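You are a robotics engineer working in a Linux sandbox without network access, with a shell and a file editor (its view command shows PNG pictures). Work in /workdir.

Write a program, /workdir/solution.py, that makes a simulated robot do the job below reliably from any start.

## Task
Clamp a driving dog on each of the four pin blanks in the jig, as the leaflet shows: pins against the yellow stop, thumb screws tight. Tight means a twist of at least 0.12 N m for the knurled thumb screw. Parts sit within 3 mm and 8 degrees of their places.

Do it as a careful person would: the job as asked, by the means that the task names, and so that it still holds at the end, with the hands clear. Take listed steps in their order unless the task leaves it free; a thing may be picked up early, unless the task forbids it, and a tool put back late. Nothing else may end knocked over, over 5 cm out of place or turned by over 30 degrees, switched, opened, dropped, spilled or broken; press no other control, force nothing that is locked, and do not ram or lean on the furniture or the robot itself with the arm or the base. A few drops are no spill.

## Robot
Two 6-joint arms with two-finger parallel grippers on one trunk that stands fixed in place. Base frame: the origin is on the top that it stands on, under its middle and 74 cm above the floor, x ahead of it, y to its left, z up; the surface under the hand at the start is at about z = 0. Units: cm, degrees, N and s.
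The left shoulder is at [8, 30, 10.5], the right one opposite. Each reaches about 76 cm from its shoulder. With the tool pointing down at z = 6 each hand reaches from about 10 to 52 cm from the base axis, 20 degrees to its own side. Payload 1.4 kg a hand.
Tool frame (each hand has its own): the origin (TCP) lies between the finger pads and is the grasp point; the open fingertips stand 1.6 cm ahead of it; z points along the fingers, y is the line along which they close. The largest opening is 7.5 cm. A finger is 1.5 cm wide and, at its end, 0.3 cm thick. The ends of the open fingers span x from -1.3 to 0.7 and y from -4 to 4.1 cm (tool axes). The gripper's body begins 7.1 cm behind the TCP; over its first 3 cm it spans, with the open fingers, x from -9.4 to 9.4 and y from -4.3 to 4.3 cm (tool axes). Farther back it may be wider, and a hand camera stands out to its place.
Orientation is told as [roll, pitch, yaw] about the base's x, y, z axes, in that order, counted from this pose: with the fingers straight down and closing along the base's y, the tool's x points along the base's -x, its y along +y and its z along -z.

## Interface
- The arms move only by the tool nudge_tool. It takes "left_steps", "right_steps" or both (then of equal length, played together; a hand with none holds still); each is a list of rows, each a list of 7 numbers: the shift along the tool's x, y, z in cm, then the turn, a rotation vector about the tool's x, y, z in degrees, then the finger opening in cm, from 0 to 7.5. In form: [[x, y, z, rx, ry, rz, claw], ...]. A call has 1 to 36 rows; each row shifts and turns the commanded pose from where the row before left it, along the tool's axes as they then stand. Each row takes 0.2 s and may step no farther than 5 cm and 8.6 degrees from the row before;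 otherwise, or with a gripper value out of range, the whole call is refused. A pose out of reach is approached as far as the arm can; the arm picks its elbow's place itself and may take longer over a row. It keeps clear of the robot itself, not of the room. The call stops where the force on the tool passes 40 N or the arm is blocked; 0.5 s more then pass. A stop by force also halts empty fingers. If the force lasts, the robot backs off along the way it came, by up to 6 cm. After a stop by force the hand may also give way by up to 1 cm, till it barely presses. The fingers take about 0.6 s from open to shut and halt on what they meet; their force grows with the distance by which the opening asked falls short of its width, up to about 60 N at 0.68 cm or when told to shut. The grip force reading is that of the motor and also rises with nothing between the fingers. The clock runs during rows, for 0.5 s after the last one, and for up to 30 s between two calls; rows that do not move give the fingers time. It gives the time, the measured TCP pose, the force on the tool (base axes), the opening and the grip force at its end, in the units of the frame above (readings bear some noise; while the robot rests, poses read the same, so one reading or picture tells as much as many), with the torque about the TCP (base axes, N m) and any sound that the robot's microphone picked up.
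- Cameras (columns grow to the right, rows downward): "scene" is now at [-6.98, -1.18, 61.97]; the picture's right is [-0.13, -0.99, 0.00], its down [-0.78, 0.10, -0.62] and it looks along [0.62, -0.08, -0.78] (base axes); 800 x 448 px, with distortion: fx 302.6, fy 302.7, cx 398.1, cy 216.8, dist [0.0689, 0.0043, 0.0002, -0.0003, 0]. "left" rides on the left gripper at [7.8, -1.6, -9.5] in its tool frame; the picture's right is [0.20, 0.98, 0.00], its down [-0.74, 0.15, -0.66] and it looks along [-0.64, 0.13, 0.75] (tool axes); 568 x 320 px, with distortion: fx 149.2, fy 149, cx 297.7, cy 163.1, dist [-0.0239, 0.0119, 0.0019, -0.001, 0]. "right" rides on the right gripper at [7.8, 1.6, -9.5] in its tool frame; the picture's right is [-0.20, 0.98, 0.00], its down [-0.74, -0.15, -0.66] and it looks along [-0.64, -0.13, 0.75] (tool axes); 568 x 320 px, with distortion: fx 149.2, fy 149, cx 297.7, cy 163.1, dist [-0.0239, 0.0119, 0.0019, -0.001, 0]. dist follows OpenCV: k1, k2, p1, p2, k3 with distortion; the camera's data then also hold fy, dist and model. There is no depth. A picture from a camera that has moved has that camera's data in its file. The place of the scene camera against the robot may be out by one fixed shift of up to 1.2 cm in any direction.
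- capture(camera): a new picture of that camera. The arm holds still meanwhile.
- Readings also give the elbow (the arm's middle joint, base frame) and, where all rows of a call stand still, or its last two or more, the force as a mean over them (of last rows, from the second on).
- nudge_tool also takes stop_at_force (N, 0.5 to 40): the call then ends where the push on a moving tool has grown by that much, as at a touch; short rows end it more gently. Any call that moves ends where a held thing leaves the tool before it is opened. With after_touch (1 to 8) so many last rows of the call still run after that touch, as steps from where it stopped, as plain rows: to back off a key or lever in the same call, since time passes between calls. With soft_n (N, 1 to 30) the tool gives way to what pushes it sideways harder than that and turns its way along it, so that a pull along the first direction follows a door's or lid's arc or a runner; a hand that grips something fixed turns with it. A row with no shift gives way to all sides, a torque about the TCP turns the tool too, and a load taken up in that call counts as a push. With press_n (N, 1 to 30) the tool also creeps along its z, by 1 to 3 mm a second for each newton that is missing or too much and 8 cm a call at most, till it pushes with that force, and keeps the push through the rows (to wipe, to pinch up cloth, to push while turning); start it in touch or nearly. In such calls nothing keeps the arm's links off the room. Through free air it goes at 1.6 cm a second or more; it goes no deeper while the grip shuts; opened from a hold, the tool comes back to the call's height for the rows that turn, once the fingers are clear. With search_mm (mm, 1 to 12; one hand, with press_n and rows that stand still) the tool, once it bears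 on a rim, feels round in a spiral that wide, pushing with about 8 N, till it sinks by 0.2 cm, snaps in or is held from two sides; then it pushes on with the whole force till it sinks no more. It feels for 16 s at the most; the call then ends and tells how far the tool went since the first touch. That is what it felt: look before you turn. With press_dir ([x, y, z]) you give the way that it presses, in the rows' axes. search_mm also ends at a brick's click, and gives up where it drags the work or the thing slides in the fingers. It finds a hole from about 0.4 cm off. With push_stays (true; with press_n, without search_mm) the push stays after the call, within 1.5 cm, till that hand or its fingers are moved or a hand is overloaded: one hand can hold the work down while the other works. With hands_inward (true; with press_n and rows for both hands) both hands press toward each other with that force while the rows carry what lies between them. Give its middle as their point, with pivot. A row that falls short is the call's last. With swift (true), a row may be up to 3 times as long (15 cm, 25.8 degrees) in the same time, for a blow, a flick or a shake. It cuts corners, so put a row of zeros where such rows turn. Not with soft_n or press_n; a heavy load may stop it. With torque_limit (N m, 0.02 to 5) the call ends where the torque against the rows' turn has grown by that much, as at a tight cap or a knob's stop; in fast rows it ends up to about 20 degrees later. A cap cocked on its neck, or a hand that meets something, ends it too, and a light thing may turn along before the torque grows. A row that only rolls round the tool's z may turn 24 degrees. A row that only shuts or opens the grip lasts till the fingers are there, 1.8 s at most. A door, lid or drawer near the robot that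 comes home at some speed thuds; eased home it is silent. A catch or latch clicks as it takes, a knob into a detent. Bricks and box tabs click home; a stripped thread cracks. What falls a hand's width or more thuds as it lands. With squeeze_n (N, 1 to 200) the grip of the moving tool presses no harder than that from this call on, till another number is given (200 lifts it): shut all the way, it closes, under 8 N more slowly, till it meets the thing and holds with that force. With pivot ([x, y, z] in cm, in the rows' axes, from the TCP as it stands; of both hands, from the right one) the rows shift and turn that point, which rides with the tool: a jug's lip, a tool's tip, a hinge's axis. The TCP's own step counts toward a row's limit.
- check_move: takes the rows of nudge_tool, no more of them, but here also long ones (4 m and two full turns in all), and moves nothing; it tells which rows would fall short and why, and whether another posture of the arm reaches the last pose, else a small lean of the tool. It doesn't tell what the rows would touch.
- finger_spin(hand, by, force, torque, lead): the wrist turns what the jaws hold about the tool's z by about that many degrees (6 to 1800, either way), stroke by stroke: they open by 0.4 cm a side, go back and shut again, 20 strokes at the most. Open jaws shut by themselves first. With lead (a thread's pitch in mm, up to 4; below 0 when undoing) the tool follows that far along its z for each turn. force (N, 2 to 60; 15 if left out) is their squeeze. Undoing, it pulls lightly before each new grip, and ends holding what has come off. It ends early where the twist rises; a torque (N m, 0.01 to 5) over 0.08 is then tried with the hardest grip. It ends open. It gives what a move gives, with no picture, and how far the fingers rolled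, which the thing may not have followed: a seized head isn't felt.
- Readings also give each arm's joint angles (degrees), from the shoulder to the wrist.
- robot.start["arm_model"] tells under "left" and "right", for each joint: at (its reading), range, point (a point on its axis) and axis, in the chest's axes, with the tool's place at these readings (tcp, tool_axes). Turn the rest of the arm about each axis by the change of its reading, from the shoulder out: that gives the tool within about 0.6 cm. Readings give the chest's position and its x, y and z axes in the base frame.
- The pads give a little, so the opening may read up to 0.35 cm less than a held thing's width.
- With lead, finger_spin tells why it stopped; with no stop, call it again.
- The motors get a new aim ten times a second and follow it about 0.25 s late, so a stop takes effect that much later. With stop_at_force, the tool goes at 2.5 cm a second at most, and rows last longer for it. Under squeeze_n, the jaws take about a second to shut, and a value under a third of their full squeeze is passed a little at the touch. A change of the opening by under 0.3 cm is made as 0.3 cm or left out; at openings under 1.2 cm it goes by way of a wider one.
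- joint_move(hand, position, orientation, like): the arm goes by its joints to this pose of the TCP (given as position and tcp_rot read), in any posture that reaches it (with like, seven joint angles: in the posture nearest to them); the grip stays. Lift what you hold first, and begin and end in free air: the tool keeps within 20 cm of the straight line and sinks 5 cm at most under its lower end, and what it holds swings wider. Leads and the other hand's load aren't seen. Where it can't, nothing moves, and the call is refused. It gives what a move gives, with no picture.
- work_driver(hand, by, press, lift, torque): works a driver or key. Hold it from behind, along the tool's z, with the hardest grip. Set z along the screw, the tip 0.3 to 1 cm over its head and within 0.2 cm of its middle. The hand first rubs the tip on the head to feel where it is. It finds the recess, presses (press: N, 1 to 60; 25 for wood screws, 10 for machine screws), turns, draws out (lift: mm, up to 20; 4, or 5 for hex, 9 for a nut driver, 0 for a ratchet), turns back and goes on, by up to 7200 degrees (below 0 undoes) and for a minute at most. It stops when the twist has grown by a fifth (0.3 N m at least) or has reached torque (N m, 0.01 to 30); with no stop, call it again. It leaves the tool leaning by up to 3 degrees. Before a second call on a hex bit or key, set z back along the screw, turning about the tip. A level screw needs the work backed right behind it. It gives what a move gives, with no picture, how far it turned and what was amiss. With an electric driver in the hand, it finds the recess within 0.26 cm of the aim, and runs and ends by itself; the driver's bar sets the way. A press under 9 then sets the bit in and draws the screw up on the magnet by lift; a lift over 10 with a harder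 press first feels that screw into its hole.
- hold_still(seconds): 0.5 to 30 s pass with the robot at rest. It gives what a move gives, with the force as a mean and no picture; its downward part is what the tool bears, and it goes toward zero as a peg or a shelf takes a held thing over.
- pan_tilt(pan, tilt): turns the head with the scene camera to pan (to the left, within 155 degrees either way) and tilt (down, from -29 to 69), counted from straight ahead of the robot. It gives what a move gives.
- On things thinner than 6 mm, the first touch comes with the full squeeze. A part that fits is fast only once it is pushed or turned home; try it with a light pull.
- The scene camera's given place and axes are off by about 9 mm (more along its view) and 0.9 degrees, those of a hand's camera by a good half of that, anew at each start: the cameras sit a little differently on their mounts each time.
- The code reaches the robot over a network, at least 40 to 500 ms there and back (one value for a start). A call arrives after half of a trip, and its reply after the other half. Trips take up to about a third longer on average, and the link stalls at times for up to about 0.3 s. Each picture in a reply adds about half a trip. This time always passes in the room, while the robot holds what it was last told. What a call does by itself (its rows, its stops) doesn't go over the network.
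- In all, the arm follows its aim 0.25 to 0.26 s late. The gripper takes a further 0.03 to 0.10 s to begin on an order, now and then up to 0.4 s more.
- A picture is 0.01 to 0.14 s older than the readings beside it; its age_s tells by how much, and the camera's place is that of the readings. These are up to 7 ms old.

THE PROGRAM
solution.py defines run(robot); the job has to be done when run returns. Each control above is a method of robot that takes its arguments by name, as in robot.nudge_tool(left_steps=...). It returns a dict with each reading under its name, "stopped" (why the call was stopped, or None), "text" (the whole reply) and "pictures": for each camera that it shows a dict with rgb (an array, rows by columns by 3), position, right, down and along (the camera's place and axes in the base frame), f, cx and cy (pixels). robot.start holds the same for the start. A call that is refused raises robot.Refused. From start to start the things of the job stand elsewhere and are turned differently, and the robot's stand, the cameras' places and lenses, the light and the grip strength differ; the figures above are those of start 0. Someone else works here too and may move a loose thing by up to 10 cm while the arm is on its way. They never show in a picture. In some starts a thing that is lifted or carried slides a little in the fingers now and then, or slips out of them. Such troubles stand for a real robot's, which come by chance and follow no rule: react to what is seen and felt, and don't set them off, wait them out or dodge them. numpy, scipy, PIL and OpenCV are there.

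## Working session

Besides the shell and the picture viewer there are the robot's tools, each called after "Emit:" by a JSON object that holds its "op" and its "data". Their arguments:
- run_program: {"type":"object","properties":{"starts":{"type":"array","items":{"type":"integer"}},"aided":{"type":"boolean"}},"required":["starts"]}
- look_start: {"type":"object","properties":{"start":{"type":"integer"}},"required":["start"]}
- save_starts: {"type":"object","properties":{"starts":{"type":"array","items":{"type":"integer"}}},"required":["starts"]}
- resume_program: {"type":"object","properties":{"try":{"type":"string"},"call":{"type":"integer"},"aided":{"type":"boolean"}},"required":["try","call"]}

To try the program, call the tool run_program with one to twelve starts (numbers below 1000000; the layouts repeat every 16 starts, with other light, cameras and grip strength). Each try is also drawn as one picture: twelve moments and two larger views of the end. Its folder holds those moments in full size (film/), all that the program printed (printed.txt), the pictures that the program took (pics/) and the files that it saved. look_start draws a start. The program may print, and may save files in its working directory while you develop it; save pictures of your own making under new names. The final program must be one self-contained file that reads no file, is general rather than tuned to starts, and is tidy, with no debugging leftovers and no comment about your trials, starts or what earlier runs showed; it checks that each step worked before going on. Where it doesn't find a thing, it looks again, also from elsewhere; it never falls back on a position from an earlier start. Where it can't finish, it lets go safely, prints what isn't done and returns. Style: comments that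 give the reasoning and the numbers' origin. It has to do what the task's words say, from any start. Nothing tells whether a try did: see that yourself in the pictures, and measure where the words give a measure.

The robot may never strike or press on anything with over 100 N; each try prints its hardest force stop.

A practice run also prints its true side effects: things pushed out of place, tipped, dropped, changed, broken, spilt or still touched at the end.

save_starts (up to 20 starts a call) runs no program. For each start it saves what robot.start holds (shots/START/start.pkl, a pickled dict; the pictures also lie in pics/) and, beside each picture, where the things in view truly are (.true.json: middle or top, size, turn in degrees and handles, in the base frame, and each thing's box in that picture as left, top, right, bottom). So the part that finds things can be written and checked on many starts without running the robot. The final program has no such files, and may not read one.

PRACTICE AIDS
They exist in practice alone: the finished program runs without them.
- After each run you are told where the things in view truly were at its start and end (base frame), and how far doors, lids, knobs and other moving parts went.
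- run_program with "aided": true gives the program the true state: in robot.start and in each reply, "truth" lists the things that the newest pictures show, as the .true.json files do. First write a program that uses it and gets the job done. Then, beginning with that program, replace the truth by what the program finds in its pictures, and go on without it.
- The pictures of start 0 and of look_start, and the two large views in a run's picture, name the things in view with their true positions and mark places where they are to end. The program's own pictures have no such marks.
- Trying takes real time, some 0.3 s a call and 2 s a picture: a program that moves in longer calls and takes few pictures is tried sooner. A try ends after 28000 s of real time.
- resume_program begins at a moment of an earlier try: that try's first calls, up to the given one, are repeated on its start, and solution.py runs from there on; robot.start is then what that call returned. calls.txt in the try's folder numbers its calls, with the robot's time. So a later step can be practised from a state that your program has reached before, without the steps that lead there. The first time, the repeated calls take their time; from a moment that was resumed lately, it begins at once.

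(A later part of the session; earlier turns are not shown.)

```bash
cd /workdir; cat src/j_bench.py src/k_eyes.py src/l_hand.py
```

```text
# --------------------------------------------------------------------------- finding the things

ON_TABLE = np.array([1, 1, .03, .05, .05, 5])  # a thing that stands flat can only slide and turn
IN_STORE = {'dog': (.05, .05, .03, 1, 1, 3), 'pin': (.15, .06, .03, 0, .2, .6),
            'screw': (.05, .05, .03, 1.5, 1.5, 0)}
SYMMETRY = {'jig': 360, 'leaflet': 360, 'dog block': 180, 'pin rest': 180, 'screw block': 90}
MAST = np.array([(0, 0, 1, 6.3), (-1, 0, 6, 4.5)] + [(-z / 4, 0, z, 3.3) for z in range(10, 45, 4)])


class Bench:
    """The robot and the things before it, as far as they are known."""

    def __init__(self, robot):
        self.robot, self.belief, self.dice = robot, Belief(), np.random.default_rng(0)
        belief = self.belief
        self.arms = [Arm(robot, belief, side) for side in ('left', 'right')]
        head = Thing(belief, 'head', belief, spread=[.6] * 3 + [0] * 3)
        self.overhead = Thing(belief, 'camera', head, spread=[.5, .5, .8, .6, .6, .6])
        self.jig, self.leaflet = Thing(belief, 'jig'), Thing(belief, 'leaflet')
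        self.stores = {kind: Thing(belief, name) for kind, name in STORES.items()}
        self.parts = {kind: [Thing(belief, kind, store, place, IN_STORE[kind]) for place in PLACES[kind]]
                      for kind, store in self.stores.items()}
        self.things = [self.jig, self.leaflet, *self.stores.values(), *sum(self.parts.values(), [])]
        # No wall stands where the arms were at first, nor within elbow room of their bases.
        self.unwalled = [extent(*arm.balls(arm.angles(), arm.hand(arm.width))) for arm in self.arms]
        self.unwalled.append(extent(np.array([arm.chain.base for arm in self.arms]), np.full(2, 16)))

    def open_to(self):
        """How far toward each bearing there is no wall. Walls aren't sought in the pictures."""
        places = [thing.pose()[:2, 3] for thing in (self.jig, *self.stores.values()) if thing.known()]
        return np.max(self.unwalled + [place @ BEARINGS + 5 for place in places], 0)

    def group(self, thing):
        """The thing and the parts that rest on it."""
        return [thing] + [part for part in self.things if part.parent is thing]

    def view(self, arm=None, picture=None):
        """A new picture from an arm's camera or, with no arm, from the head's."""
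        name = arm.side if arm else 'scene'
        picture = picture or self.robot.capture(camera=name)['pictures'][name]
        if not arm:
            self.overhead.nominal = camera_pose(picture)
        centres, radii = [MAST[:, :3]], [MAST[:, 3]]
        for other in self.arms:
            c, r = other.balls(other.angles(), other.hand(other.width, other is not arm))
            if other is arm:  # its own hand is known to the pixel, and its links are behind it
                c, r = np.delete(c, range(7, 14), 0), np.delete(r, range(7, 14)) + .17
            centres.append(c)
            radii.append(r + (other is not arm))
        balls = np.concatenate(centres), np.concatenate(radii)
        return View(picture, arm.eye if arm else self.overhead, self.things, balls)

    def find(self, thing, view):
        """Seeks a thing that stands on the table all over a picture; tells whether it was found."""
        before = thing.parent and thing.local()
        group, kind = self.group(thing), thing.kind
        thing.parent = None
        doubt, yaws = np.zeros(TABLE.shape[:2]), [(yaw, 0) for yaw in range(0, SYMMETRY[kind], 6)]
        for other in (self.jig, *self.stores.values()):
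            if other.known():
                middle, half, _ = other.shape.hull
                doubt += 9 * (abs(apply(inv(other.pose() @ middle), TABLE)) < half + 3)[..., :2].all(2)
        if before is not None:  # it is moved by 10 cm at most, and its last parts don't tell its turn
            doubt += .15 * ramp(norm(TABLE - before[:3, 3]), 12, 25)
            heading = gap(np.eye(4), before)[5]
            yaws = [(heading + yaw, min(abs(yaw) / 300, .1)) for yaw in range(-180, 180, 6)]
        marks = pattern(kind, [part.nominal for part in group[1:]])
        spread, best = ON_TABLE * (1 if thing is self.jig or len(group) == 5 else 2), None
        for _, (score, place) in zip(range(3), TopView(view).candidates(marks, yaws, doubt)):
            if score < .15 or best and score < .7 * best[2]:
                break
            # Four dogs stand in a square, but their block and their rings are not square.
            for pose in (place, place @ turn(z=90))[:1 + (kind == 'dog block' and len(group) == 5)]:
                thing.put(self.belief, pose, spread)
                fit = view.fit(group)
                # Clutter can pass either test, but it doesn't do well in both.
                likely = fit.count > 60 and fit.quality + min(score, .5) > 1.05
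                if likely and (not best or fit.merit() > best[0].merit()):
                    best = fit, pose, score
        if best:
            thing.put(self.belief, best[1], ON_TABLE * (9, 9, 1, 1, 1, 4))
            view.accept(thing, best[0])
        elif before is None:
            thing.parent = None
        else:
            thing.put(self.belief, before, ON_TABLE)
        return bool(best)
# ------------------------------------------------------------------------ looking and moving

# The share of an outline's points that lie on edges. Chance alone gives up to 0.25 at a given
# place, and up to 0.45 at the best place that a search can find. A store that has been moved
# still matches in part where it was, so it must do somewhat better than a small part.
SEEN, STILL_THERE, FOUND = .33, .4, .5
# Hands drawn in, as (distance from the arm's base, height, lean of the fingers from straight down).
LOOKOUTS, UPRIGHT = [(18, 18, 15), (25, 22, 25)], (26, 60, 90)


class Worker(Bench):
    """Moves the arms about the bench and keeps the estimate true by looking."""

    def spot(self, view, thing, *spreads, group=None, doubted=None, found=FOUND):
        """Fits a thing where it is believed to be or, if that fits better, moved by a spread.

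        With doubted, it is that arm's errors that are spread instead.
        """
        cov, best = self.belief.cov, None
        for k, spread in enumerate((0, *spreads)):
            self.belief.cov = cov.copy()
            (doubted or thing).loosen(spread)
            fit = view.fit(group or [thing])
            merit = fit.merit() - k * (2 + .04 * fit.count)
            needed = found if k else SEEN if thing.kind in STORES else STILL_THERE
            if fit.quality > needed and (not best or merit > best[0]):
                best = merit, fit, self.belief.cov
            if fit.quality > .75:
                break
        self.belief.cov = best[2] if best else cov
        if best:
            view.accept(thing, best[1])

    def look(self, arm, picture=None):
        """A view from a hand. Its fingers tell how its camera sits on it."""
        view = self.view(arm, picture)
        if not arm.held:
            arm.fingers.shape = finger_shape(arm.width)
            self.spot(view, arm.fingers)
        return view

    def room(self, arm, **options):
        return Room(self, arm, max(arm.width, arm.claw), loaded=True, **options)

    def go(self, arm, posture):
        arm.check(posture)
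        arm.glide(self.room(arm).route(posture))

    def stand_off(self, arm, pose):
        """A posture back from a pose that is safe while the arm may still be 2 cm wrong."""
        poses = np.array([shift(z=up) @ pose @ shift(z=-back) for up in (0, 2, 4, 6) for back in (0, 2, 4, 6, 9)])
        postures = arm.solve(poses)
        worth = np.minimum(self.room(arm).clearance(np.nan_to_num(postures)), 3.5) - norm(poses[:, :3, 3] - pose[:3, 3]) / 10
        return postures[np.argmax(np.where(arm.margin(postures) > 3, worth, -99))]

    def folded(self, arm, folds):
        """The postures with the hand drawn in that are clear of all things and of any wall."""
        poses = [shift(*arm.chain.base[:2]) @ turn(z=yaw) @ shift(reach, 0, height) @ turn(y=-lean) @ DOWNWARD
                 for yaw in range(-100, 101, 10) for reach, height, lean in folds]
        postures, room = arm.solve(np.array(poses)), self.room(arm)
        postures = postures[arm.margin(postures) > 3]
        clearance = np.minimum(room.clearance(postures), 3.5 - room.beyond(postures, room.open_to))
        return postures[clearance >= min(3.5, clearance.max())]

    def park(self, arm, places):
        """Folds an arm away from the places where the other will work, which then stands 32 cm tall."""
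        postures = np.r_[[arm.angles()], self.folded(arm, LOOKOUTS + [UPRIGHT])]
        away = arm.chain.tool(postures)[:, None, :3, 3] - np.array(places) * (1, 1, 0)
        away[..., 2] = np.maximum(away[..., 2] - 32, 0)
        best = np.argmax(np.minimum(norm(away).min(1), 28) - norm((postures - arm.angles()) * LEVERS) / 10)
        if norm(postures[best] - postures[0]) > 5:
            self.go(arm, postures[best])

    def make_room(self, arm, *places):
        self.park(self.arms[arm is self.arms[0]], [self.heart(), *places])

    def lookouts(self):
        """Ever new views: from the head, from the hands, and with each arm folded in and swung about."""
        yield self.view()
        for arm in self.arms:
            yield self.look(arm)
        used = {arm: [] for arm in self.arms}
        for _ in range(4):
            for arm in sorted(self.arms, key=lambda arm: norm(arm.chain.base - self.heart())):
                postures = self.folded(arm, LOOKOUTS)
                swing = abs(postures[:, :1] - [arm.q[0], *used[arm]])
                fresh = (swing[:, 1:] > 25).all(1)
                if fresh.any():
                    self.go(arm, postures[fresh][swing[fresh, 0].argmin()])
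                    used[arm].append(arm.q[0])
                    yield self.view()
                    yield self.look(arm)
        pan, tilt = self.robot.start['head pan, tilt']
        for aside in (35, -35, 0):
            self.robot.pan_tilt(pan=pan + aside, tilt=tilt - abs(aside) / 3)
            yield self.view()

    def close_views(self, point, count):
        """Views of a spot from 11 cm beyond the open fingers, each from another side."""
        yaws = np.repeat(np.arange(0, 360, 20), 6)
        leans = np.tile(np.arange(-60, 41, 20), 18)
        poses = np.array([frame(point) @ turn(z=yaw) @ turn(y=lean) @ DOWNWARD @ shift(-1.5, 0, -11)
                          for yaw, lean in zip(yaws, leans)])
        for arm in sorted(self.arms, key=lambda arm: norm(arm.chain.base - point)):
            postures = arm.solve(poses)
            fine = arm.margin(postures) > 5
            fine[fine] = self.room(arm, alone=True).clearance(postures[fine]) > 2
            while fine.any() and count:
                self.make_room(arm, point)
                effort = norm((postures - arm.angles()) * LEVERS) + abs(leans) + self.dice.uniform(0, 20, len(leans))
                best = np.where(fine, effort, np.inf).argmin()
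                self.go(arm, postures[best])
                if not arm.held and self.room(arm).clearance(arm.angles()[None])[0] > 3:
                    arm.open(7.5)
                yield self.look(arm)
                fine &= np.cos(np.radians(yaws - yaws[best])) < .55
                count -= 1

    def heart(self):
        return self.jig.pose()[:3, 3] if self.jig.known() else np.zeros(3)

    def seek(self, things):
        """Looks from one place after another till all these things are found."""
        things = list(things)
        for view in self.lookouts() if things else ():
            if not self.leaflet.known():
                self.find(self.leaflet, view)
            things = [thing for thing in things if not self.find(thing, view)]
            if not things:
                break
        if things:
            raise Trouble('not found: ' + ', '.join(thing.kind for thing in things))

    def survey(self):
        start = self.robot.start['pictures']
        for arm in self.arms:
            self.look(arm, start[arm.side])
        view = self.view(None, start['scene'])
        missing = [thing for thing in (self.jig, self.leaflet, *self.stores.values()) if not self.find(thing, view)]
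        if self.leaflet in missing:  # it is tall and easily toppled, so look farther out for it too
            missing.remove(self.leaflet)
            pan, tilt = self.robot.start['head pan, tilt']
            self.robot.pan_tilt(pan=pan, tilt=tilt - 20)
            self.find(self.leaflet, self.view())
            self.robot.pan_tilt(pan=pan, tilt=tilt)
        self.seek(missing)


# -------------------------------------------------------------------------- taking and putting

SQUEEZE = {'dog': 35, 'pin': 50, 'screw': 35}  # all steel; a pin held off its middle needs the most
NUDGED = np.array([.15, .15, .15, 3, 3, 3])
EMPTY = .25  # shut fingers read less than this only with nothing between them
TIPS = {'dog': TAIL, 'screw': SHANK}  # how far below its origin the end is that goes into a hole
LIFTS = {'dog': 4.5, 'pin': 2.5, 'screw': 2.8}  # enough to get a part out of any hole or notch


class Grasp:
    """An arm's hold on a part: one of its grips, taken on one of its twins."""

    def __init__(self, arm, part, grip, twin):
        self.arm, self.part, self.twin = arm, part, twin
        self.hold, self.width, self.opening = twin @ grip[0], grip[1], grip[2]


class Handler(Worker):
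    """Takes parts from where they are and puts them into holes and notches."""

    def see_home(self, view, home):
        """Fits what a part rests on, or is to rest on. Of those only the stores can be moved."""
        arm, group = view.eye.parent, self.group(home)
        if home is self.belief:  # bare wood has no outline, but what stands on it has
            for thing in (self.jig, *self.stores.values(), self.leaflet):
                if thing.known():
                    self.spot(view, thing, group=self.group(thing))
        elif home.kind in STORES.values():
            if not (self.spot(view, home, ON_TABLE / 3, ON_TABLE * 2, group=group)
                    or self.spot(view, home, .4, 1.2, group=group, doubted=arm)):
                raise Missing(home)
        elif not self.spot(view, self.jig, .4, 1.2, doubted=arm) and view.fit([self.jig]).count > 150:
            raise Missing(self.jig)
        elif home is not self.jig:
            self.spot(view, home)

    def see_part(self, view, part, *spreads):
        if part.kind not in STORES:
            self.see_home(view, part)
            return True
        self.see_home(view, part.parent)
        return self.spot(view, part, *spreads)

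    def see_held(self, arm, home):
        if arm.width < EMPTY:
            raise Trouble(f'the {arm.held.kind} has slipped out')
        view = self.look(arm)
        self.see_home(view, home)
        view.explain(but=arm.held)
        # A part can only slide and turn along the pads, and it is its weight that makes it slide.
        closing, down = np.array([0., 1, 0]), unit(-arm.pose()[2, :3] * (1, 0, 1))
        place = arm.held.local()
        steps = np.kron(np.eye(2), place[:3, :3].T) @ np.transpose([
            [*down, 0, 0, 0], [*np.cross(closing, down), 0, 0, 0],
            [*np.radians(np.cross(closing, place[:3, 3])), *closing]])
        return self.spot(view, arm.held, steps * (.5, .04, 2), steps * (.6, .3, 8), found=SEEN)

    def reach(self, grasp):
        """Brings the open fingers round the part, looking at it ever closer."""
        arm, part = grasp.arm, grasp.part

        def pose(back):
            return part.pose() @ grasp.hold @ shift(z=-back)

        arm.open(grasp.opening)
        if not norm((arm.solve(arm.behind(pose(0))) - arm.angles()) * LEVERS) < 10:
            self.go(arm, self.stand_off(arm, arm.behind(pose(0))))
            self.see_part(self.look(arm), part)
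        self.go(arm, arm.solve(arm.behind(pose(0))))
        seen = self.see_part(self.look(arm), part)
        arm.straight(arm.behind(pose(0), 2.5))
        if not (self.see_part(self.look(arm), part) or seen):
            raise Missing(part)
        arm.straight(pose(0), .15)
        arm.trim(np.array([0, 0, 1.]), pose(-1)[:3, 3], .08, level=True)
        if norm((arm.pose() - pose(0))[:3] @ (0, 0, 1, 1)) > .3:
            raise Trouble(f'the fingers do not get round the {part.kind}')

    @staticmethod
    def squeeze(grasp, force):
        width = grasp.arm.grip(force)
        if not -.4 < width - grasp.width < .15:
            grasp.arm.open(grasp.opening)
            raise Trouble(f'the fingers shut to {width} cm on the {grasp.part.kind}')

    def clasp(self, grasp, force):
        arm, part = grasp.arm, grasp.part
        self.squeeze(grasp, force)
        part.pass_to(arm, (.03, .03, .03, .5, .5, .5), snapped(part.kind, grasp.width))
        arm.held = part

    def take(self, grasp):
        arm, home = grasp.arm, grasp.part.parent
        self.reach(grasp)
        self.clasp(grasp, SQUEEZE[grasp.part.kind])
        arm.lift(LIFTS[grasp.part.kind])
        if home is not self.belief:
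            home.loosen(ON_TABLE * (.1, .1, 0, 0, 0, .1))  # it may have been dragged a little

    def way_in(self, kind, place):
        """The poses, counted from a place, by which a part comes down to it."""
        if kind != 'pin':
            return np.array([inv(place) @ shift(z=LIFTS[kind] + .3) @ place])
        if min(norm((apply(place, (-PIN_HALF, 0, 0)) - arm.chain.base)[:2]) for arm in self.arms) > 9:
            return np.array([shift(z=3), shift(z=1.1)])
        # A shoulder overhangs the place of the pin's rear end, so that end goes in first, under it.
        return np.array([shift(-PIN_HALF, 0, .7) @ turn(y=-tilt) @ shift(PIN_HALF + ahead)
                         for tilt, ahead in ((12, 3), (12, 0), (4, 0))])

    def bring(self, grasp, home, seat, way):
        """Carries the held part through poses near a seat on home, looking again at each.

        Returns the handiest twin of the seat.
        """
        arm, part = grasp.arm, grasp.part
        turns, place = [(t @ inv(grasp.twin), cost) for t, cost in twins(part.kind)], home.pose() @ seat
        cost = grasp_costs(Room(self, arm, grasp.opening), place, turns, inv(part.local())[None], place @ way, -.2)
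        if not np.isfinite(cost.min()):
            raise Trouble(f'there is no room to put the {part.kind} down')
        twin = turns[cost.argmin()][0]

        def tool(offset):
            return home.pose() @ seat @ offset @ twin @ inv(part.local())

        self.go(arm, self.stand_off(arm, tool(way[0])))
        self.see_held(arm, home)
        self.go(arm, arm.solve(tool(way[0])))
        self.see_held(arm, home)
        for offset in way[1:]:
            arm.straight(tool(offset), .2)
            self.see_held(arm, home)
        return seat @ twin

    def probe(self, arm, home, mouth, aside):
        """Aims the held part's tip at the mouth of a hole, sinks it, and returns how deep it got."""
        part, tip = arm.held, np.array([0, 0, -TIPS[arm.held.kind]])
        # The hover is the posture of first touch with the shoulder alone turned back.
        q = arm.solve(home.pose() @ mouth @ frame(-tip) @ inv(part.local()))
        point = apply(part.local(), tip)
        q[1] += .65 / (arm.place_of(point, q + (0, 1, 0, 0, 0, 0)) - arm.place_of(point, q))[2]
        arm.glide([q], .25)
        for _ in range(4):
            self.see_held(arm, home)
            before, point, target = arm.q, apply(part.local(), tip), (home.pose() @ mouth)[:3, 3]
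            arm.trim(point, target + aside, .035)
            if abs(arm.q - before).max() < .05:
                break
        arm.move(np.linspace(arm.angles(), arm.posture_for(point, target - .9 * UP, [1]), 6)[1:], hold=2, free=False)
        # An arm that bears on the rim bends by up to 5 mm, which its readings miss; a picture doesn't.
        kept = self.belief.x.copy(), self.belief.cov.copy()
        arm.loosen(.4)
        self.see_held(arm, home)
        depth = -apply(inv(home.pose() @ mouth) @ part.pose(), tip)[2]
        self.belief.x, self.belief.cov = kept
        return depth

    def insert(self, grasp, home, seat, depth):
        """Puts the held dog or screw into a hole that takes so much of it, and lets go."""
        arm, part = grasp.arm, grasp.part
        seat = self.bring(grasp, home, seat, self.way_in(part.kind, home.pose() @ seat))
        mouth = seat @ shift(z=depth - TIPS[part.kind])
        # The camera is least sure along its own line of sight, so later tries feel along that.
        along = unit(arm.eye.pose()[:3, 2] * (1, 1, 0))
        across = np.cross(UP, along)
        for x, y in ((0, 0), (.07, 0), (.15, 0), (-.08, 0), (.23, 0), (.05, .1), (.05, -.1), (-.17, 0), (.32, 0), (-.27, 0)):
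            if self.probe(arm, home, mouth, x * along + y * across) > .45:
                break
        else:
            raise Trouble(f'the {part.kind} does not find its hole')
        if depth > 1:
            arm.straight(shift(z=.1) @ home.pose() @ seat @ inv(part.local()), .15, free=False)
        arm.relax()

    def lay(self, grasp, home, seat):
        """Lowers the held part onto a seat: V blocks, notches or the table."""
        arm, part = grasp.arm, grasp.part
        seat = self.bring(grasp, home, seat, self.way_in(part.kind, home.pose() @ seat))
        arm.straight(shift(z=-.05) @ home.pose() @ seat @ inv(part.local()), .1, free=False)
        arm.relax()

    def let_go(self, grasp, home, seat, spread):
        """Leaves the part to settle on its seat, draws back, and tells whether it is seen there."""
        arm, part = grasp.arm, grasp.part
        arm.open(grasp.opening)
        part.put(home, seat, spread)
        arm.straight(arm.behind(arm.pose()))
        return self.see_part(self.look(arm), part)
```

```bash
cd /workdir; cat src/m_job.py src/m_loose.py
```

```text
# ----------------------------------------------------------------------------------- the job

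# Where each part is let go at a station: the dog seated; the pin in the V blocks, 4 mm short of
# its dog; the screw on the start of the thread, which lies 7.7 mm down in the boss.
THREAD_DEPTH = .77
ON_THREAD = shift(z=BOSS_TOP + SHANK - THREAD_DEPTH)
TARGETS = {'dog': shift(0, 0, AXIS_HEIGHT), 'pin': shift(-1.1 - PIN_HALF, 0, AXIS_HEIGHT),
           'screw': shift(0, 0, AXIS_HEIGHT) @ ON_THREAD}
SCREWED_HOME = AXIS_HEIGHT + PIN_RADIUS + SHANK  # the head's height with the tip on the pin
PITCH, SWING_STEP = .1, 8  # cm a turn; degrees a row
SETTLED = (.04, .04, .02, 1.5, 1, 1.5)  # a dog's play in its hole and between its cheeks


class Job(Handler):
    def __init__(self, robot):
        super().__init__(robot)
        self.fitted = {kind: {} for kind in STORES}  # the part at each station
        self.done = {kind: set() for kind in STORES}  # the stations at which it passed its check
        self.errand, self.drawn, self.failures = None, False, 0

    def whim(self, shape):
        """Random costs that grow with each failure, so that a retry goes another way."""
        return self.failures * self.dice.uniform(0, 2, shape)

    def costs(self, arm, options, turns, place, path, skip=()):
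        """The cost of each grip with a part at a place, and the turn that goes with it."""
        cost = np.zeros((len(options), len(turns)))
        for opening in {option[2] for option in options}:
            chosen = [k for k, option in enumerate(options) if option[2] == opening]
            holds = np.array([options[k][0] for k in chosen])
            cost[chosen] = grasp_costs(Room(self, arm, opening, skip, alone=True), place, turns, holds, path)
        return cost.min(1), cost.argmin(1)

    def takes(self, part, options):
        """For each arm, the cost of lifting a part with each grip, and the twin that goes with it."""
        lifted = shift(z=LIFTS[part.kind]) @ part.pose()
        return [self.costs(arm, options, twins(part.kind), part.pose(), [lifted], [part]) for arm in self.arms]

    def gives(self, kind, options):
        """For each open station and each arm, the cost of putting a part in with each grip."""
        places = [self.jig.pose() @ shift(y=y) @ TARGETS[kind] for y in STATIONS if y not in self.fitted[kind]]
        return np.array([[self.costs(arm, options, twins(kind), place, place @ self.way_in(kind, place))
                          for arm in self.arms] for place in places])

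    def plan(self, parts):
        """Pairs parts with the open stations; returns a grasp and a station for the first pair."""
        kind = parts[0].kind
        stations = [y for y in STATIONS if y not in self.fitted[kind]]
        options = grips(kind, parts[0].parent is self.belief)
        takes, gives = np.array([self.takes(part, options) for part in parts]), self.gives(kind, options)
        total = takes[:, None, :, 0] + gives[None, :, :, 0] + [option[3] for option in options]
        total += self.whim(total.shape)
        least = np.minimum(total.min((2, 3)), 99)
        # Hard stations come first, while there is room, and hard parts last, when there is room.
        i, j = min(zip(*linear_sum_assignment(least)),
                   key=lambda p: least[p] + takes[p[0], :, 0].min() - 2 * min(gives[p[1], :, 0].min(), 20))
        if least[i, j] == 99:
            return None
        side, k = np.unravel_index(total[i, j].argmin(), total.shape[2:])
        return Grasp(self.arms[side], parts[i], options[k], twins(kind)[int(takes[i, side, 1, k])][0]), stations[j]

    def place(self, grasp, station):
        """Puts the held part in at a station."""
        part, kind = grasp.part, grasp.part.kind
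        seat = shift(y=station) @ TARGETS[kind]
        if kind == 'dog':
            self.insert(grasp, self.jig, seat, RAIL_TOP + TAIL - AXIS_HEIGHT)
            spread = SETTLED
        elif kind == 'pin':
            self.lay(grasp, self.jig, seat)
            seat, spread = self.lying(part, station)
        else:
            self.insert(grasp, self.fitted['dog'][station], ON_THREAD, THREAD_DEPTH)
            spread = (.04, .04, .08, .5, .5, 0)
        self.fitted[kind][station] = part
        if not self.let_go(grasp, self.jig, seat, spread):
            raise Missing(part)

    def lying(self, pin, station):
        """The pin as it will lie in the V blocks once it is let go."""
        along = min((inv(self.jig.pose()) @ pin.pose())[0, 3], STOP_FACE - PIN_HALF)
        return shift(along, station, AXIS_HEIGHT), (.2, .01, .01, 0, .05, .05)

    def sliding_grasp(self, arms, pin):
        """The best hold for pushing a pin on, and the stroke for which the V blocks leave it room."""
        leans = np.arange(-50, 51, 10)
        # The holds are shallow, since a finger is narrowest at its end.
        holds, extra = np.array([DOWNWARD @ turn(y=lean) @ shift(.1, 0, -1.2) for lean in leans]), (leans / 35) ** 2
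        turns = [(shift(x - pin.local()[0, 3]) @ twin, cost)
                 for x in np.arange(-9, -6.5, .25) for twin, cost in twins('pin')]
        for stroke, spare in ((2.4, .3), (1.6, .3), (1.2, .15)):
            for arm in arms:
                room = Room(self, arm, 2.3, [pin], alone=True)
                cost = extra[:, None] + sum(grasp_costs(room, pin.pose() @ shift(x), turns, holds, spare=spare)
                                            for x in (0, stroke))
                k, j = np.unravel_index((cost + self.whim(cost.shape)).argmin(), cost.shape)
                if np.isfinite(cost[k, j]):
                    return Grasp(arm, pin, (holds[k], 2 * PIN_RADIUS, 2.3), turns[j][0]), stroke
        raise Trouble('there is no room to slide the pin')

    def nearest_first(self, part):
        return sorted(self.arms, key=lambda arm: norm((arm.pose() - part.pose())[:3, 3]))

    def push_home(self, station):
        """Slides a pin through its dog, in strokes, till it is seen against the stop.

        The last stroke aims up to 2 cm too far, which the soft wrist turns into a push of 4 N.
        The fingers open with that push still on, so that they cannot draw the pin back.
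        """
        pin = self.fitted['pin'][station]
        for _ in range(6):
            if self.short_of_stop(pin) < .15:
                return
            grasp, stroke = self.sliding_grasp(self.nearest_first(pin), pin)
            arm = grasp.arm
            self.make_room(arm, pin.pose()[:3, 3])
            self.reach(grasp)
            # Pressed into the Vs it would jam, so the hold is light and the stroke rises a little.
            start = pin.pose() @ grasp.hold
            end = frame(self.jig.pose()[:3, :3] @ (stroke, 0, .12)) @ start
            self.clasp(grasp, 9)
            arm.move(arm.solve(line(start, end, 9)), hold=2, free=False)
            self.let_go(grasp, self.jig, *self.lying(pin, station))
        raise Trouble('the pin does not reach the stop')

    @staticmethod
    def short_of_stop(pin):
        return STOP_FACE - PIN_HALF - pin.local()[0, 3]

    def turning_grasp(self, arms, screw):
        """The hold that lets a hand swing farthest round a screw, and the turns along that swing."""
        turns = [(turn(z=-yaw), 0) for yaw in range(0, 720, SWING_STEP)]  # clockwise from above, twice round
        leans = np.arange(-45, 46, 5)
        holds = np.array([DOWNWARD @ turn(y=lean) @ shift(.1, 0, -1.1) for lean in leans])
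        low = screw.pose() @ shift(z=SCREWED_HOME - screw.local()[2, 3])
        best = 0, None
        for arm in arms:
            room = Room(self, arm, 3.6, [screw], alone=True)
            fine = np.isfinite(grasp_costs(room, low, turns, holds, [shift(z=1) @ low], .3, 2))
            postures = arm.solve(low @ np.array([t for t, _ in turns]) @ holds[:, None])
            # Near a stretched elbow, or past a joint's limit, a small turn needs a large move.
            fine[:, 1:] &= abs(np.diff(postures, axis=1)).max(2) < 11
            for hold, lean, row in zip(holds, leans, fine):
                run = 0
                for k, clear in enumerate(row):
                    run = (run + 1) * clear
                    worth = min(run, 25) / (1 + ((lean + 5) / 30) ** 2) + self.whim(())
                    if run > 3 and worth > best[0]:
                        best = worth, (arm, hold, np.array([t for t, _ in turns[k + 1 - run:k + 1]]))
            if best[0] > 8:
                break
        if not best[1]:
            raise Trouble('there is no room to turn the screw')
        arm, hold, swing = best[1]
        spare = max(len(swing) - 25, 0) // 2
        swing = swing[spare:spare + 25]
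        return Grasp(arm, screw, (hold, 2 * HEAD_RADIUS, 3.6), swing[0]), swing @ hold

    def stroke(self, grasp, swing):
        """Turns a screw through one swing and comes back. Returns the twist felt, or inf at a stop."""
        arm = grasp.arm
        sinking = np.array([shift(z=-PITCH * k * SWING_STEP / 360) for k in range(len(swing))])
        path = arm.solve(grasp.part.pose() @ sinking @ swing)
        self.squeeze(grasp, 30)
        try:
            arm.glide(path[1:], 1.15, free=False, torque_limit=.22)
            twist = arm.twist
        except Stopped as stop:
            if 'torque' not in str(stop) and 'held thing' not in str(stop):
                raise
            twist = np.inf
        arm.open(grasp.opening)
        arm.glide(path[norm(path - arm.angles()).argmin()::-1], 1.15)
        return twist

    def tighten(self, station):
        """Turns a screw, stroke by stroke, till it is down on the pin and twice turns hard.

        The pads pass on 0.013 N m for each newton of squeeze, so 30 N gives up to 0.4 N m. The
        running thread takes under 0.05 N m; a stroke ends at 0.22, nearly twice what is asked for.
        """
        screw, pin = self.fitted['screw'][station], self.fitted['pin'][station]
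        grasp, swing = self.turning_grasp(self.nearest_first(screw), screw)
        arm = grasp.arm
        self.make_room(arm, screw.pose()[:3, 3])
        self.reach(grasp)
        pin.loosen((.1, 0, 0, 0, 0, 0))
        self.see_part(self.look(arm), pin, (.5, 0, 0, 0, 0, 0))
        if self.short_of_stop(pin) > .25:
            self.done['pin'].discard(station)
            raise Trouble('a pin has come away from the stop')
        twists, firm = [], 0
        for _ in range(int(12 * 360 / SWING_STEP / len(swing))):  # it takes six turns
            twists.append(self.stroke(grasp, swing))
            screw.loosen((0, 0, .07, 0, 0, 0))
            self.see_part(self.look(arm), screw)
            idle = min(*twists, abs(arm.twist) + .1)
            firm = firm + 1 if twists[-1] > idle + .18 else 0
            if firm == 2:
                break
        arm.straight(arm.behind(arm.pose()))
        self.see_part(self.look(arm), screw)
        if firm < 2 or screw.local()[2, 3] > SCREWED_HOME + .2:
            raise Trouble('the screw is not tight on its pin')

    def draw_closer(self):
        """Drags the pin rest toward the nearer arm and turns its pins that way.

        3 cm and 20 degrees stay well within the 5 cm and 30 degrees that count as out of place.
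        """
        rest = self.stores['pin']
        arm = min(self.arms, key=lambda arm: norm(arm.chain.base - rest.pose()[:3, 3]))
        x, y = unit(apply(inv(rest.pose()), arm.chain.base)[:2])
        drag = shift(3 * x, 3 * y) @ turn(z=np.clip(np.degrees(np.arctan(-x / y)), -20, 20))
        leans = np.arange(-60, 61, 10)
        holds = np.array([DOWNWARD @ turn(y=lean) @ shift(.1, 0, -.9) for lean in leans])
        # It is held by the top of a rail, high enough to clear the crosspieces.
        turns = [(shift(along, side * 4.215, 2) @ turn(z=yaw), 0)
                 for along in (-6.3, -4.2, -2.1, 0, 2.1, 4.2, 6.3) for side in (-1, 1) for yaw in (0, 180)]
        room = Room(self, arm, 3, [rest], alone=True)
        cost = (leans[:, None] / 35) ** 2 + sum(
            grasp_costs(room, place, turns, holds, spare=.8) for place in (rest.pose(), rest.pose() @ drag))
        k, j = np.unravel_index(cost.argmin(), cost.shape)
        if not np.isfinite(cost[k, j]):
            raise Trouble('the pin rest is out of reach')
        grasp = Grasp(arm, rest, (holds[k], 1.57, 3), turns[j][0])
        self.make_room(arm, rest.pose()[:3, 3])
        self.reach(grasp)
        goal, self.drawn = rest.pose() @ drag, True
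        self.squeeze(grasp, 35)
        arm.straight(goal @ grasp.hold, .15, free=False)
        arm.relax()
        self.let_go(grasp, self.belief, rest.local() @ drag, ON_TABLE / 2)

    def errand_for(self, kind):
        parts = [part for part in self.parts[kind] if part.parent is self.stores[kind]]
        errand = self.plan(parts)
        if not errand and kind == 'pin' and not self.drawn:
            self.draw_closer()
            errand = self.plan(parts)
        return errand

    def fetch(self, kind):
        errand = self.errand_for(kind)
        if not errand:
            raise Trouble(f'no arm can bring a {kind} to an open station')
        self.errand = grasp, station = errand
        self.make_room(grasp.arm, grasp.part.pose()[:3, 3], apply(self.jig.pose(), (-5, station, 0)))
        self.take(grasp)

    def fit_next(self, kind):
        """Does what is left to do for one part: fetching it, placing it, driving it home."""
        if self.fitted[kind].keys() == self.done[kind]:
            if not any(arm.held for arm in self.arms):
                self.fetch(kind)
            self.place(*self.errand)
        station = min(self.fitted[kind].keys() - self.done[kind])
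        if kind == 'pin':
            self.push_home(station)
        if kind == 'screw':
            self.tighten(station)
        self.done[kind].add(station)


# ------------------------------------------------------------------------ parts that have fallen

def all_round(rest, count, span=360):
    return [turn(z=yaw) @ rest for yaw in np.arange(count) * span / count]


def grid(reach, spacing):
    steps = np.arange(-reach, reach + .01, spacing)
    return np.array([(x, y, 0) for x in steps for y in steps])


# How a part comes to rest on a level surface: a dog on its rim and tail, on its face or with its
# tail in a hole; a screw on its side or on its head.
ON_RIM, ON_FACE = shift(z=1.72) @ turn(x=71), shift(z=.69) @ turn(y=90)
ON_SIDE, ON_HEAD = shift(z=HEAD_RADIUS) @ turn(x=90), shift(z=HEAD_HALF) @ turn(x=180)
RESTS = {'dog': all_round(ON_RIM, 15) + all_round(ON_FACE, 12) + all_round(shift(z=2.5), 6, 180),
         'screw': all_round(ON_SIDE, 12) + [ON_HEAD], 'pin': all_round(shift(z=PIN_RADIUS), 24, 180)}
ASTRAY = {'dog': (.5, .5, .5, 12, 12, 12), 'screw': (.5, .5, .5, 12, 12, 12), 'pin': (1, .5, 1, 0, 6, 4)}
FLAT = np.array([.5, .5, .03, 1, 1, 10])  # in the base's axes: a part that lies flat can only slide and turn
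# How a part is laid down so that it can be taken the right way up. A screw that is tipped from
# its head by more than 58 degrees falls onto its side.
LAID = {'dog': [ON_RIM, ON_FACE], 'screw': [ON_SIDE, shift(z=1.3) @ turn(x=108), ON_HEAD], 'pin': RESTS['pin'][:1]}


class Finder(Job):
    """Finds a part that has fallen, and gets it into a pose from which it can be fitted."""

    def level(self, kind, pose):
        """The height of the highest thing under a part's body."""
        tops, balls = [0], PART_BALLS[kind]
        for thing in (self.jig, *self.stores.values()):
            local = apply(inv(thing.pose()) @ pose, balls[balls[:, 2] == 0, :3])
            for middle, half, _ in thing.shape.bounds:
                size = abs(middle[:3, :3]) @ half
                if (abs(local - middle[:3, 3]) < size)[:, :2].all(1).any():
                    tops.append(middle[2, 3] + size[2])
        return max(tops)

    def settled(self, kind, pose):
        """The nearest pose in which a part lies flat on what is under it, and the spread about that."""
        rest = min(RESTS[kind], key=lambda rest: angle(rest[2, :3], pose[2, :3]))[2]
        pose = pose @ turn(*unit(np.cross(rest[:3], pose[2, :3])) * angle(rest[:3], pose[2, :3]))
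        pose[2, 3] = rest[3] + self.level(kind, pose)
        return pose, np.kron(np.eye(2), pose[:3, :3].T) * FLAT

    def guesses(self, view, part, point):
        """The poses about a point at which a lost part fits one picture best."""
        shifts, rough, fits, poses = grid(2, .2), [], [], []
        for tile in point * (1, 1, 0) + grid(16, 4):
            if norm(tile - point) < 17 and view.framed(apply(inv(view.eye.pose()), tile)):
                for rest in RESTS[part.kind]:
                    pose = frame(tile + UP * self.level(part.kind, frame(tile) @ rest)) @ rest
                    part.put(self.belief, pose, 0)
                    score, aside = view.scan(part, shifts)
                    rough.append((score, frame(aside) @ pose))
        for _, pose in sorted(rough, key=lambda guess: -guess[0])[:50]:
            part.put(self.belief, pose, ASTRAY[part.kind])
            fits.append(view.fit([part]))
        part.parent = None
        for fit in sorted(fits, key=Fit.merit, reverse=True):
            pose = view.eye.pose() @ fit.pose
            if fit.quality > FOUND and all(norm((pose - other)[:3] @ (1, 0, 1, 1)) > .5 for other in poses):
                poses.append(pose)
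        return poses[:12]

    def support(self, views, part, pose, spread):
        """Each picture's count of edges for a part near a pose, beyond chance, and the pose they agree on."""
        for _ in range(2):  # the second round judges the pose that the first has found
            kept = self.belief.x.copy(), self.belief.cov.copy()
            part.put(self.belief, pose, spread)
            merits = np.zeros(len(views))
            for k, view in enumerate(views):
                fit = view.fit([part])
                merits[k] = (fit.quality - STILL_THERE) * fit.count
                if merits[k] > 0:
                    view.accept(part, fit)
            pose, part.parent = part.pose(), None
            self.belief.x, self.belief.cov = kept
        balls = PART_BALLS[part.kind]
        sunk = (apply(pose, balls[:, :3])[:, 2] < .2 * balls[:, 3] - .2).any()
        return merits * (not sunk), pose

    def reseat(self, part, pose):
        """Tells whether a part is in its place at an open station after all, and if so enters it there."""
        kind, local = part.kind, inv(self.jig.pose()) @ pose
        axis = 2 if kind == 'screw' else 0
        for y in set(STATIONS) - self.fitted[kind].keys():
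            # A pin may be any way along, and a screw any way down its thread.
            miss = (local - shift(y=y) @ TARGETS[kind])[:3, 3] * (kind != 'pin', 1, .4 if kind == 'screw' else 1)
            if norm(miss) < .35 and abs(local[axis, axis]) > .98 and (kind == 'pin' or local[2, 2] > .98):
                self.fitted[kind][y] = part
                part.put(self.jig, local, NUDGED / 2)
                if kind == 'pin':
                    part.put(self.jig, *self.lying(part, y))
        return part.known()

    def hunt(self, part):
        """Looks for a lost part about its last place, till three pictures agree on where it lies."""
        kind, hint = part.kind, part.nominal[:3, 3] * (1, 1, 0) + UP
        seats = [self.stores[kind].pose() @ place for place in PLACES[kind]]
        seats += [self.jig.pose() @ shift(y=y) @ TARGETS[kind] for y in STATIONS if y not in self.fitted[kind]]
        views, poses, point = [], [], hint
        for _ in range(5):
            for view in self.close_views(point, 2):
                self.see_home(view, self.belief)
                view.shelve(part)
                views = [view, *views[:5]]
                poses += self.guesses(view, part, point)
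            judged = sorted((self.support(views, part, pose, ASTRAY[kind]) for pose in poses + seats),
                            key=lambda pair: (norm(pair[1][:3, 3] - hint) / 4) ** 2 - pair[0].sum())
            (merits, pose), poses = judged[0], [pose for _, pose in judged[:10]]
            if (merits > 5).sum() > 2 and merits.sum() > 24:
                if not self.reseat(part, pose):
                    # The pictures tell height and tilt poorly, so it is taken to lie flat if that fits too.
                    flat, spread = self.settled(kind, pose)
                    lying, flat = self.support(views, part, flat, spread)
                    part.put(self.belief, *(flat, spread / 2) if lying.sum() > .75 * merits.sum() else (pose, NUDGED))
                return
            promising = merits.sum() > 8 and norm(pose[:3, 3] - point) > .5
            point = pose[:3, 3] if promising else apply(frame(hint) @ turn(z=self.dice.uniform(0, 360)), (15, 0, 0))
        part.put(None, frame(hint), 0)
        raise Trouble(f'the {kind} that was lost is not found')

    def free_spots(self, part):
        """Bare spots amid the things and the arms, where there is sure to be table; the nearest first."""
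        stands = [self.jig, *self.stores.values()]
        corners = [thing.pose()[:3, 3] for thing in stands] + [arm.chain.base for arm in self.arms]
        spots = self.dice.dirichlet([.4] * len(corners), 300) @ corners * (1, 1, 0)
        free = np.min([norm((spots - arm.chain.base)[:, :2]) - 14 for arm in self.arms], 0)
        for thing in self.things:
            if thing.known() and thing is not part:
                middle, half, _ = thing.shape.hull
                outside = abs(apply(inv(thing.pose() @ middle), spots)) - half
                free = np.minimum(free, norm(np.maximum(outside, 0)))
        needed = min(norm(PART_BALLS[part.kind][:, :3]).max() + 3, np.sort(free)[-6])
        return sorted(spots[free >= needed], key=lambda spot: norm(spot - part.pose()[:3, 3]))[::3][:8]

    def stopover(self, part):
        """A grasp on a loose part, and a pose on the table to lay it in so that it can then be fitted."""
        kind, options = part.kind, grips(part.kind, True)
        extra = np.array([option[3] for option in options])
        takes, turns = np.array(self.takes(part, options)).transpose(1, 0, 2)
        takes, onward = takes + extra / 9, self.gives(kind, options)[:, :, 0].min(0) + extra
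        least, best = np.inf, None
        for spot in self.free_spots(part):
            for seat in [frame(spot) @ pose for rest in LAID[kind] for pose in all_round(rest, 8)]:
                there = np.full(takes.shape, np.inf)
                for side, arm in enumerate(self.arms):
                    # Only the best few grips on either leg are worth trying there.
                    chosen = np.r_[np.argsort(takes[side])[:25], np.argsort(onward[side])[:60]]
                    there[side, chosen] = self.costs(arm, [options[k] for k in chosen], twins(kind), seat,
                                                     [shift(z=LIFTS[kind]) @ seat], [part])[0]
                side, k = np.unravel_index((takes + there).argmin(), takes.shape)
                cost = (takes + there).min() + min((there + onward).min(), 50) + self.dice.uniform()
                if cost < least:
                    least = cost
                    best = Grasp(self.arms[side], part, options[k], twins(kind)[int(turns[side, k])][0]), seat
            if least < 20:
                break
        if not best:
            raise Trouble(f'the {kind} lies where no hand gets at it')
        return best

    def turn_over(self, part):
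        grasp, seat = self.stopover(part)
        self.errand = grasp, None
        self.make_room(grasp.arm, part.pose()[:3, 3], seat[:3, 3])
        self.take(grasp)
        self.lay(grasp, self.belief, seat)
        if not self.let_go(grasp, self.belief, *self.settled(part.kind, seat)):
            raise Missing(part)

    def errand_for(self, kind):
        """A loose part comes first, as it may lie in the way of the others."""
        for part in self.parts[kind]:
            if part.parent is self.belief:
                errand = self.plan([part])
                for _ in range(3):
                    if not errand:
                        self.turn_over(part)
                        errand = self.plan([part])
                return errand
        return super().errand_for(kind)

    def fit_next(self, kind):
        for part in self.parts[kind]:
            if not part.known():
                self.hunt(part)
        super().fit_next(kind)
```

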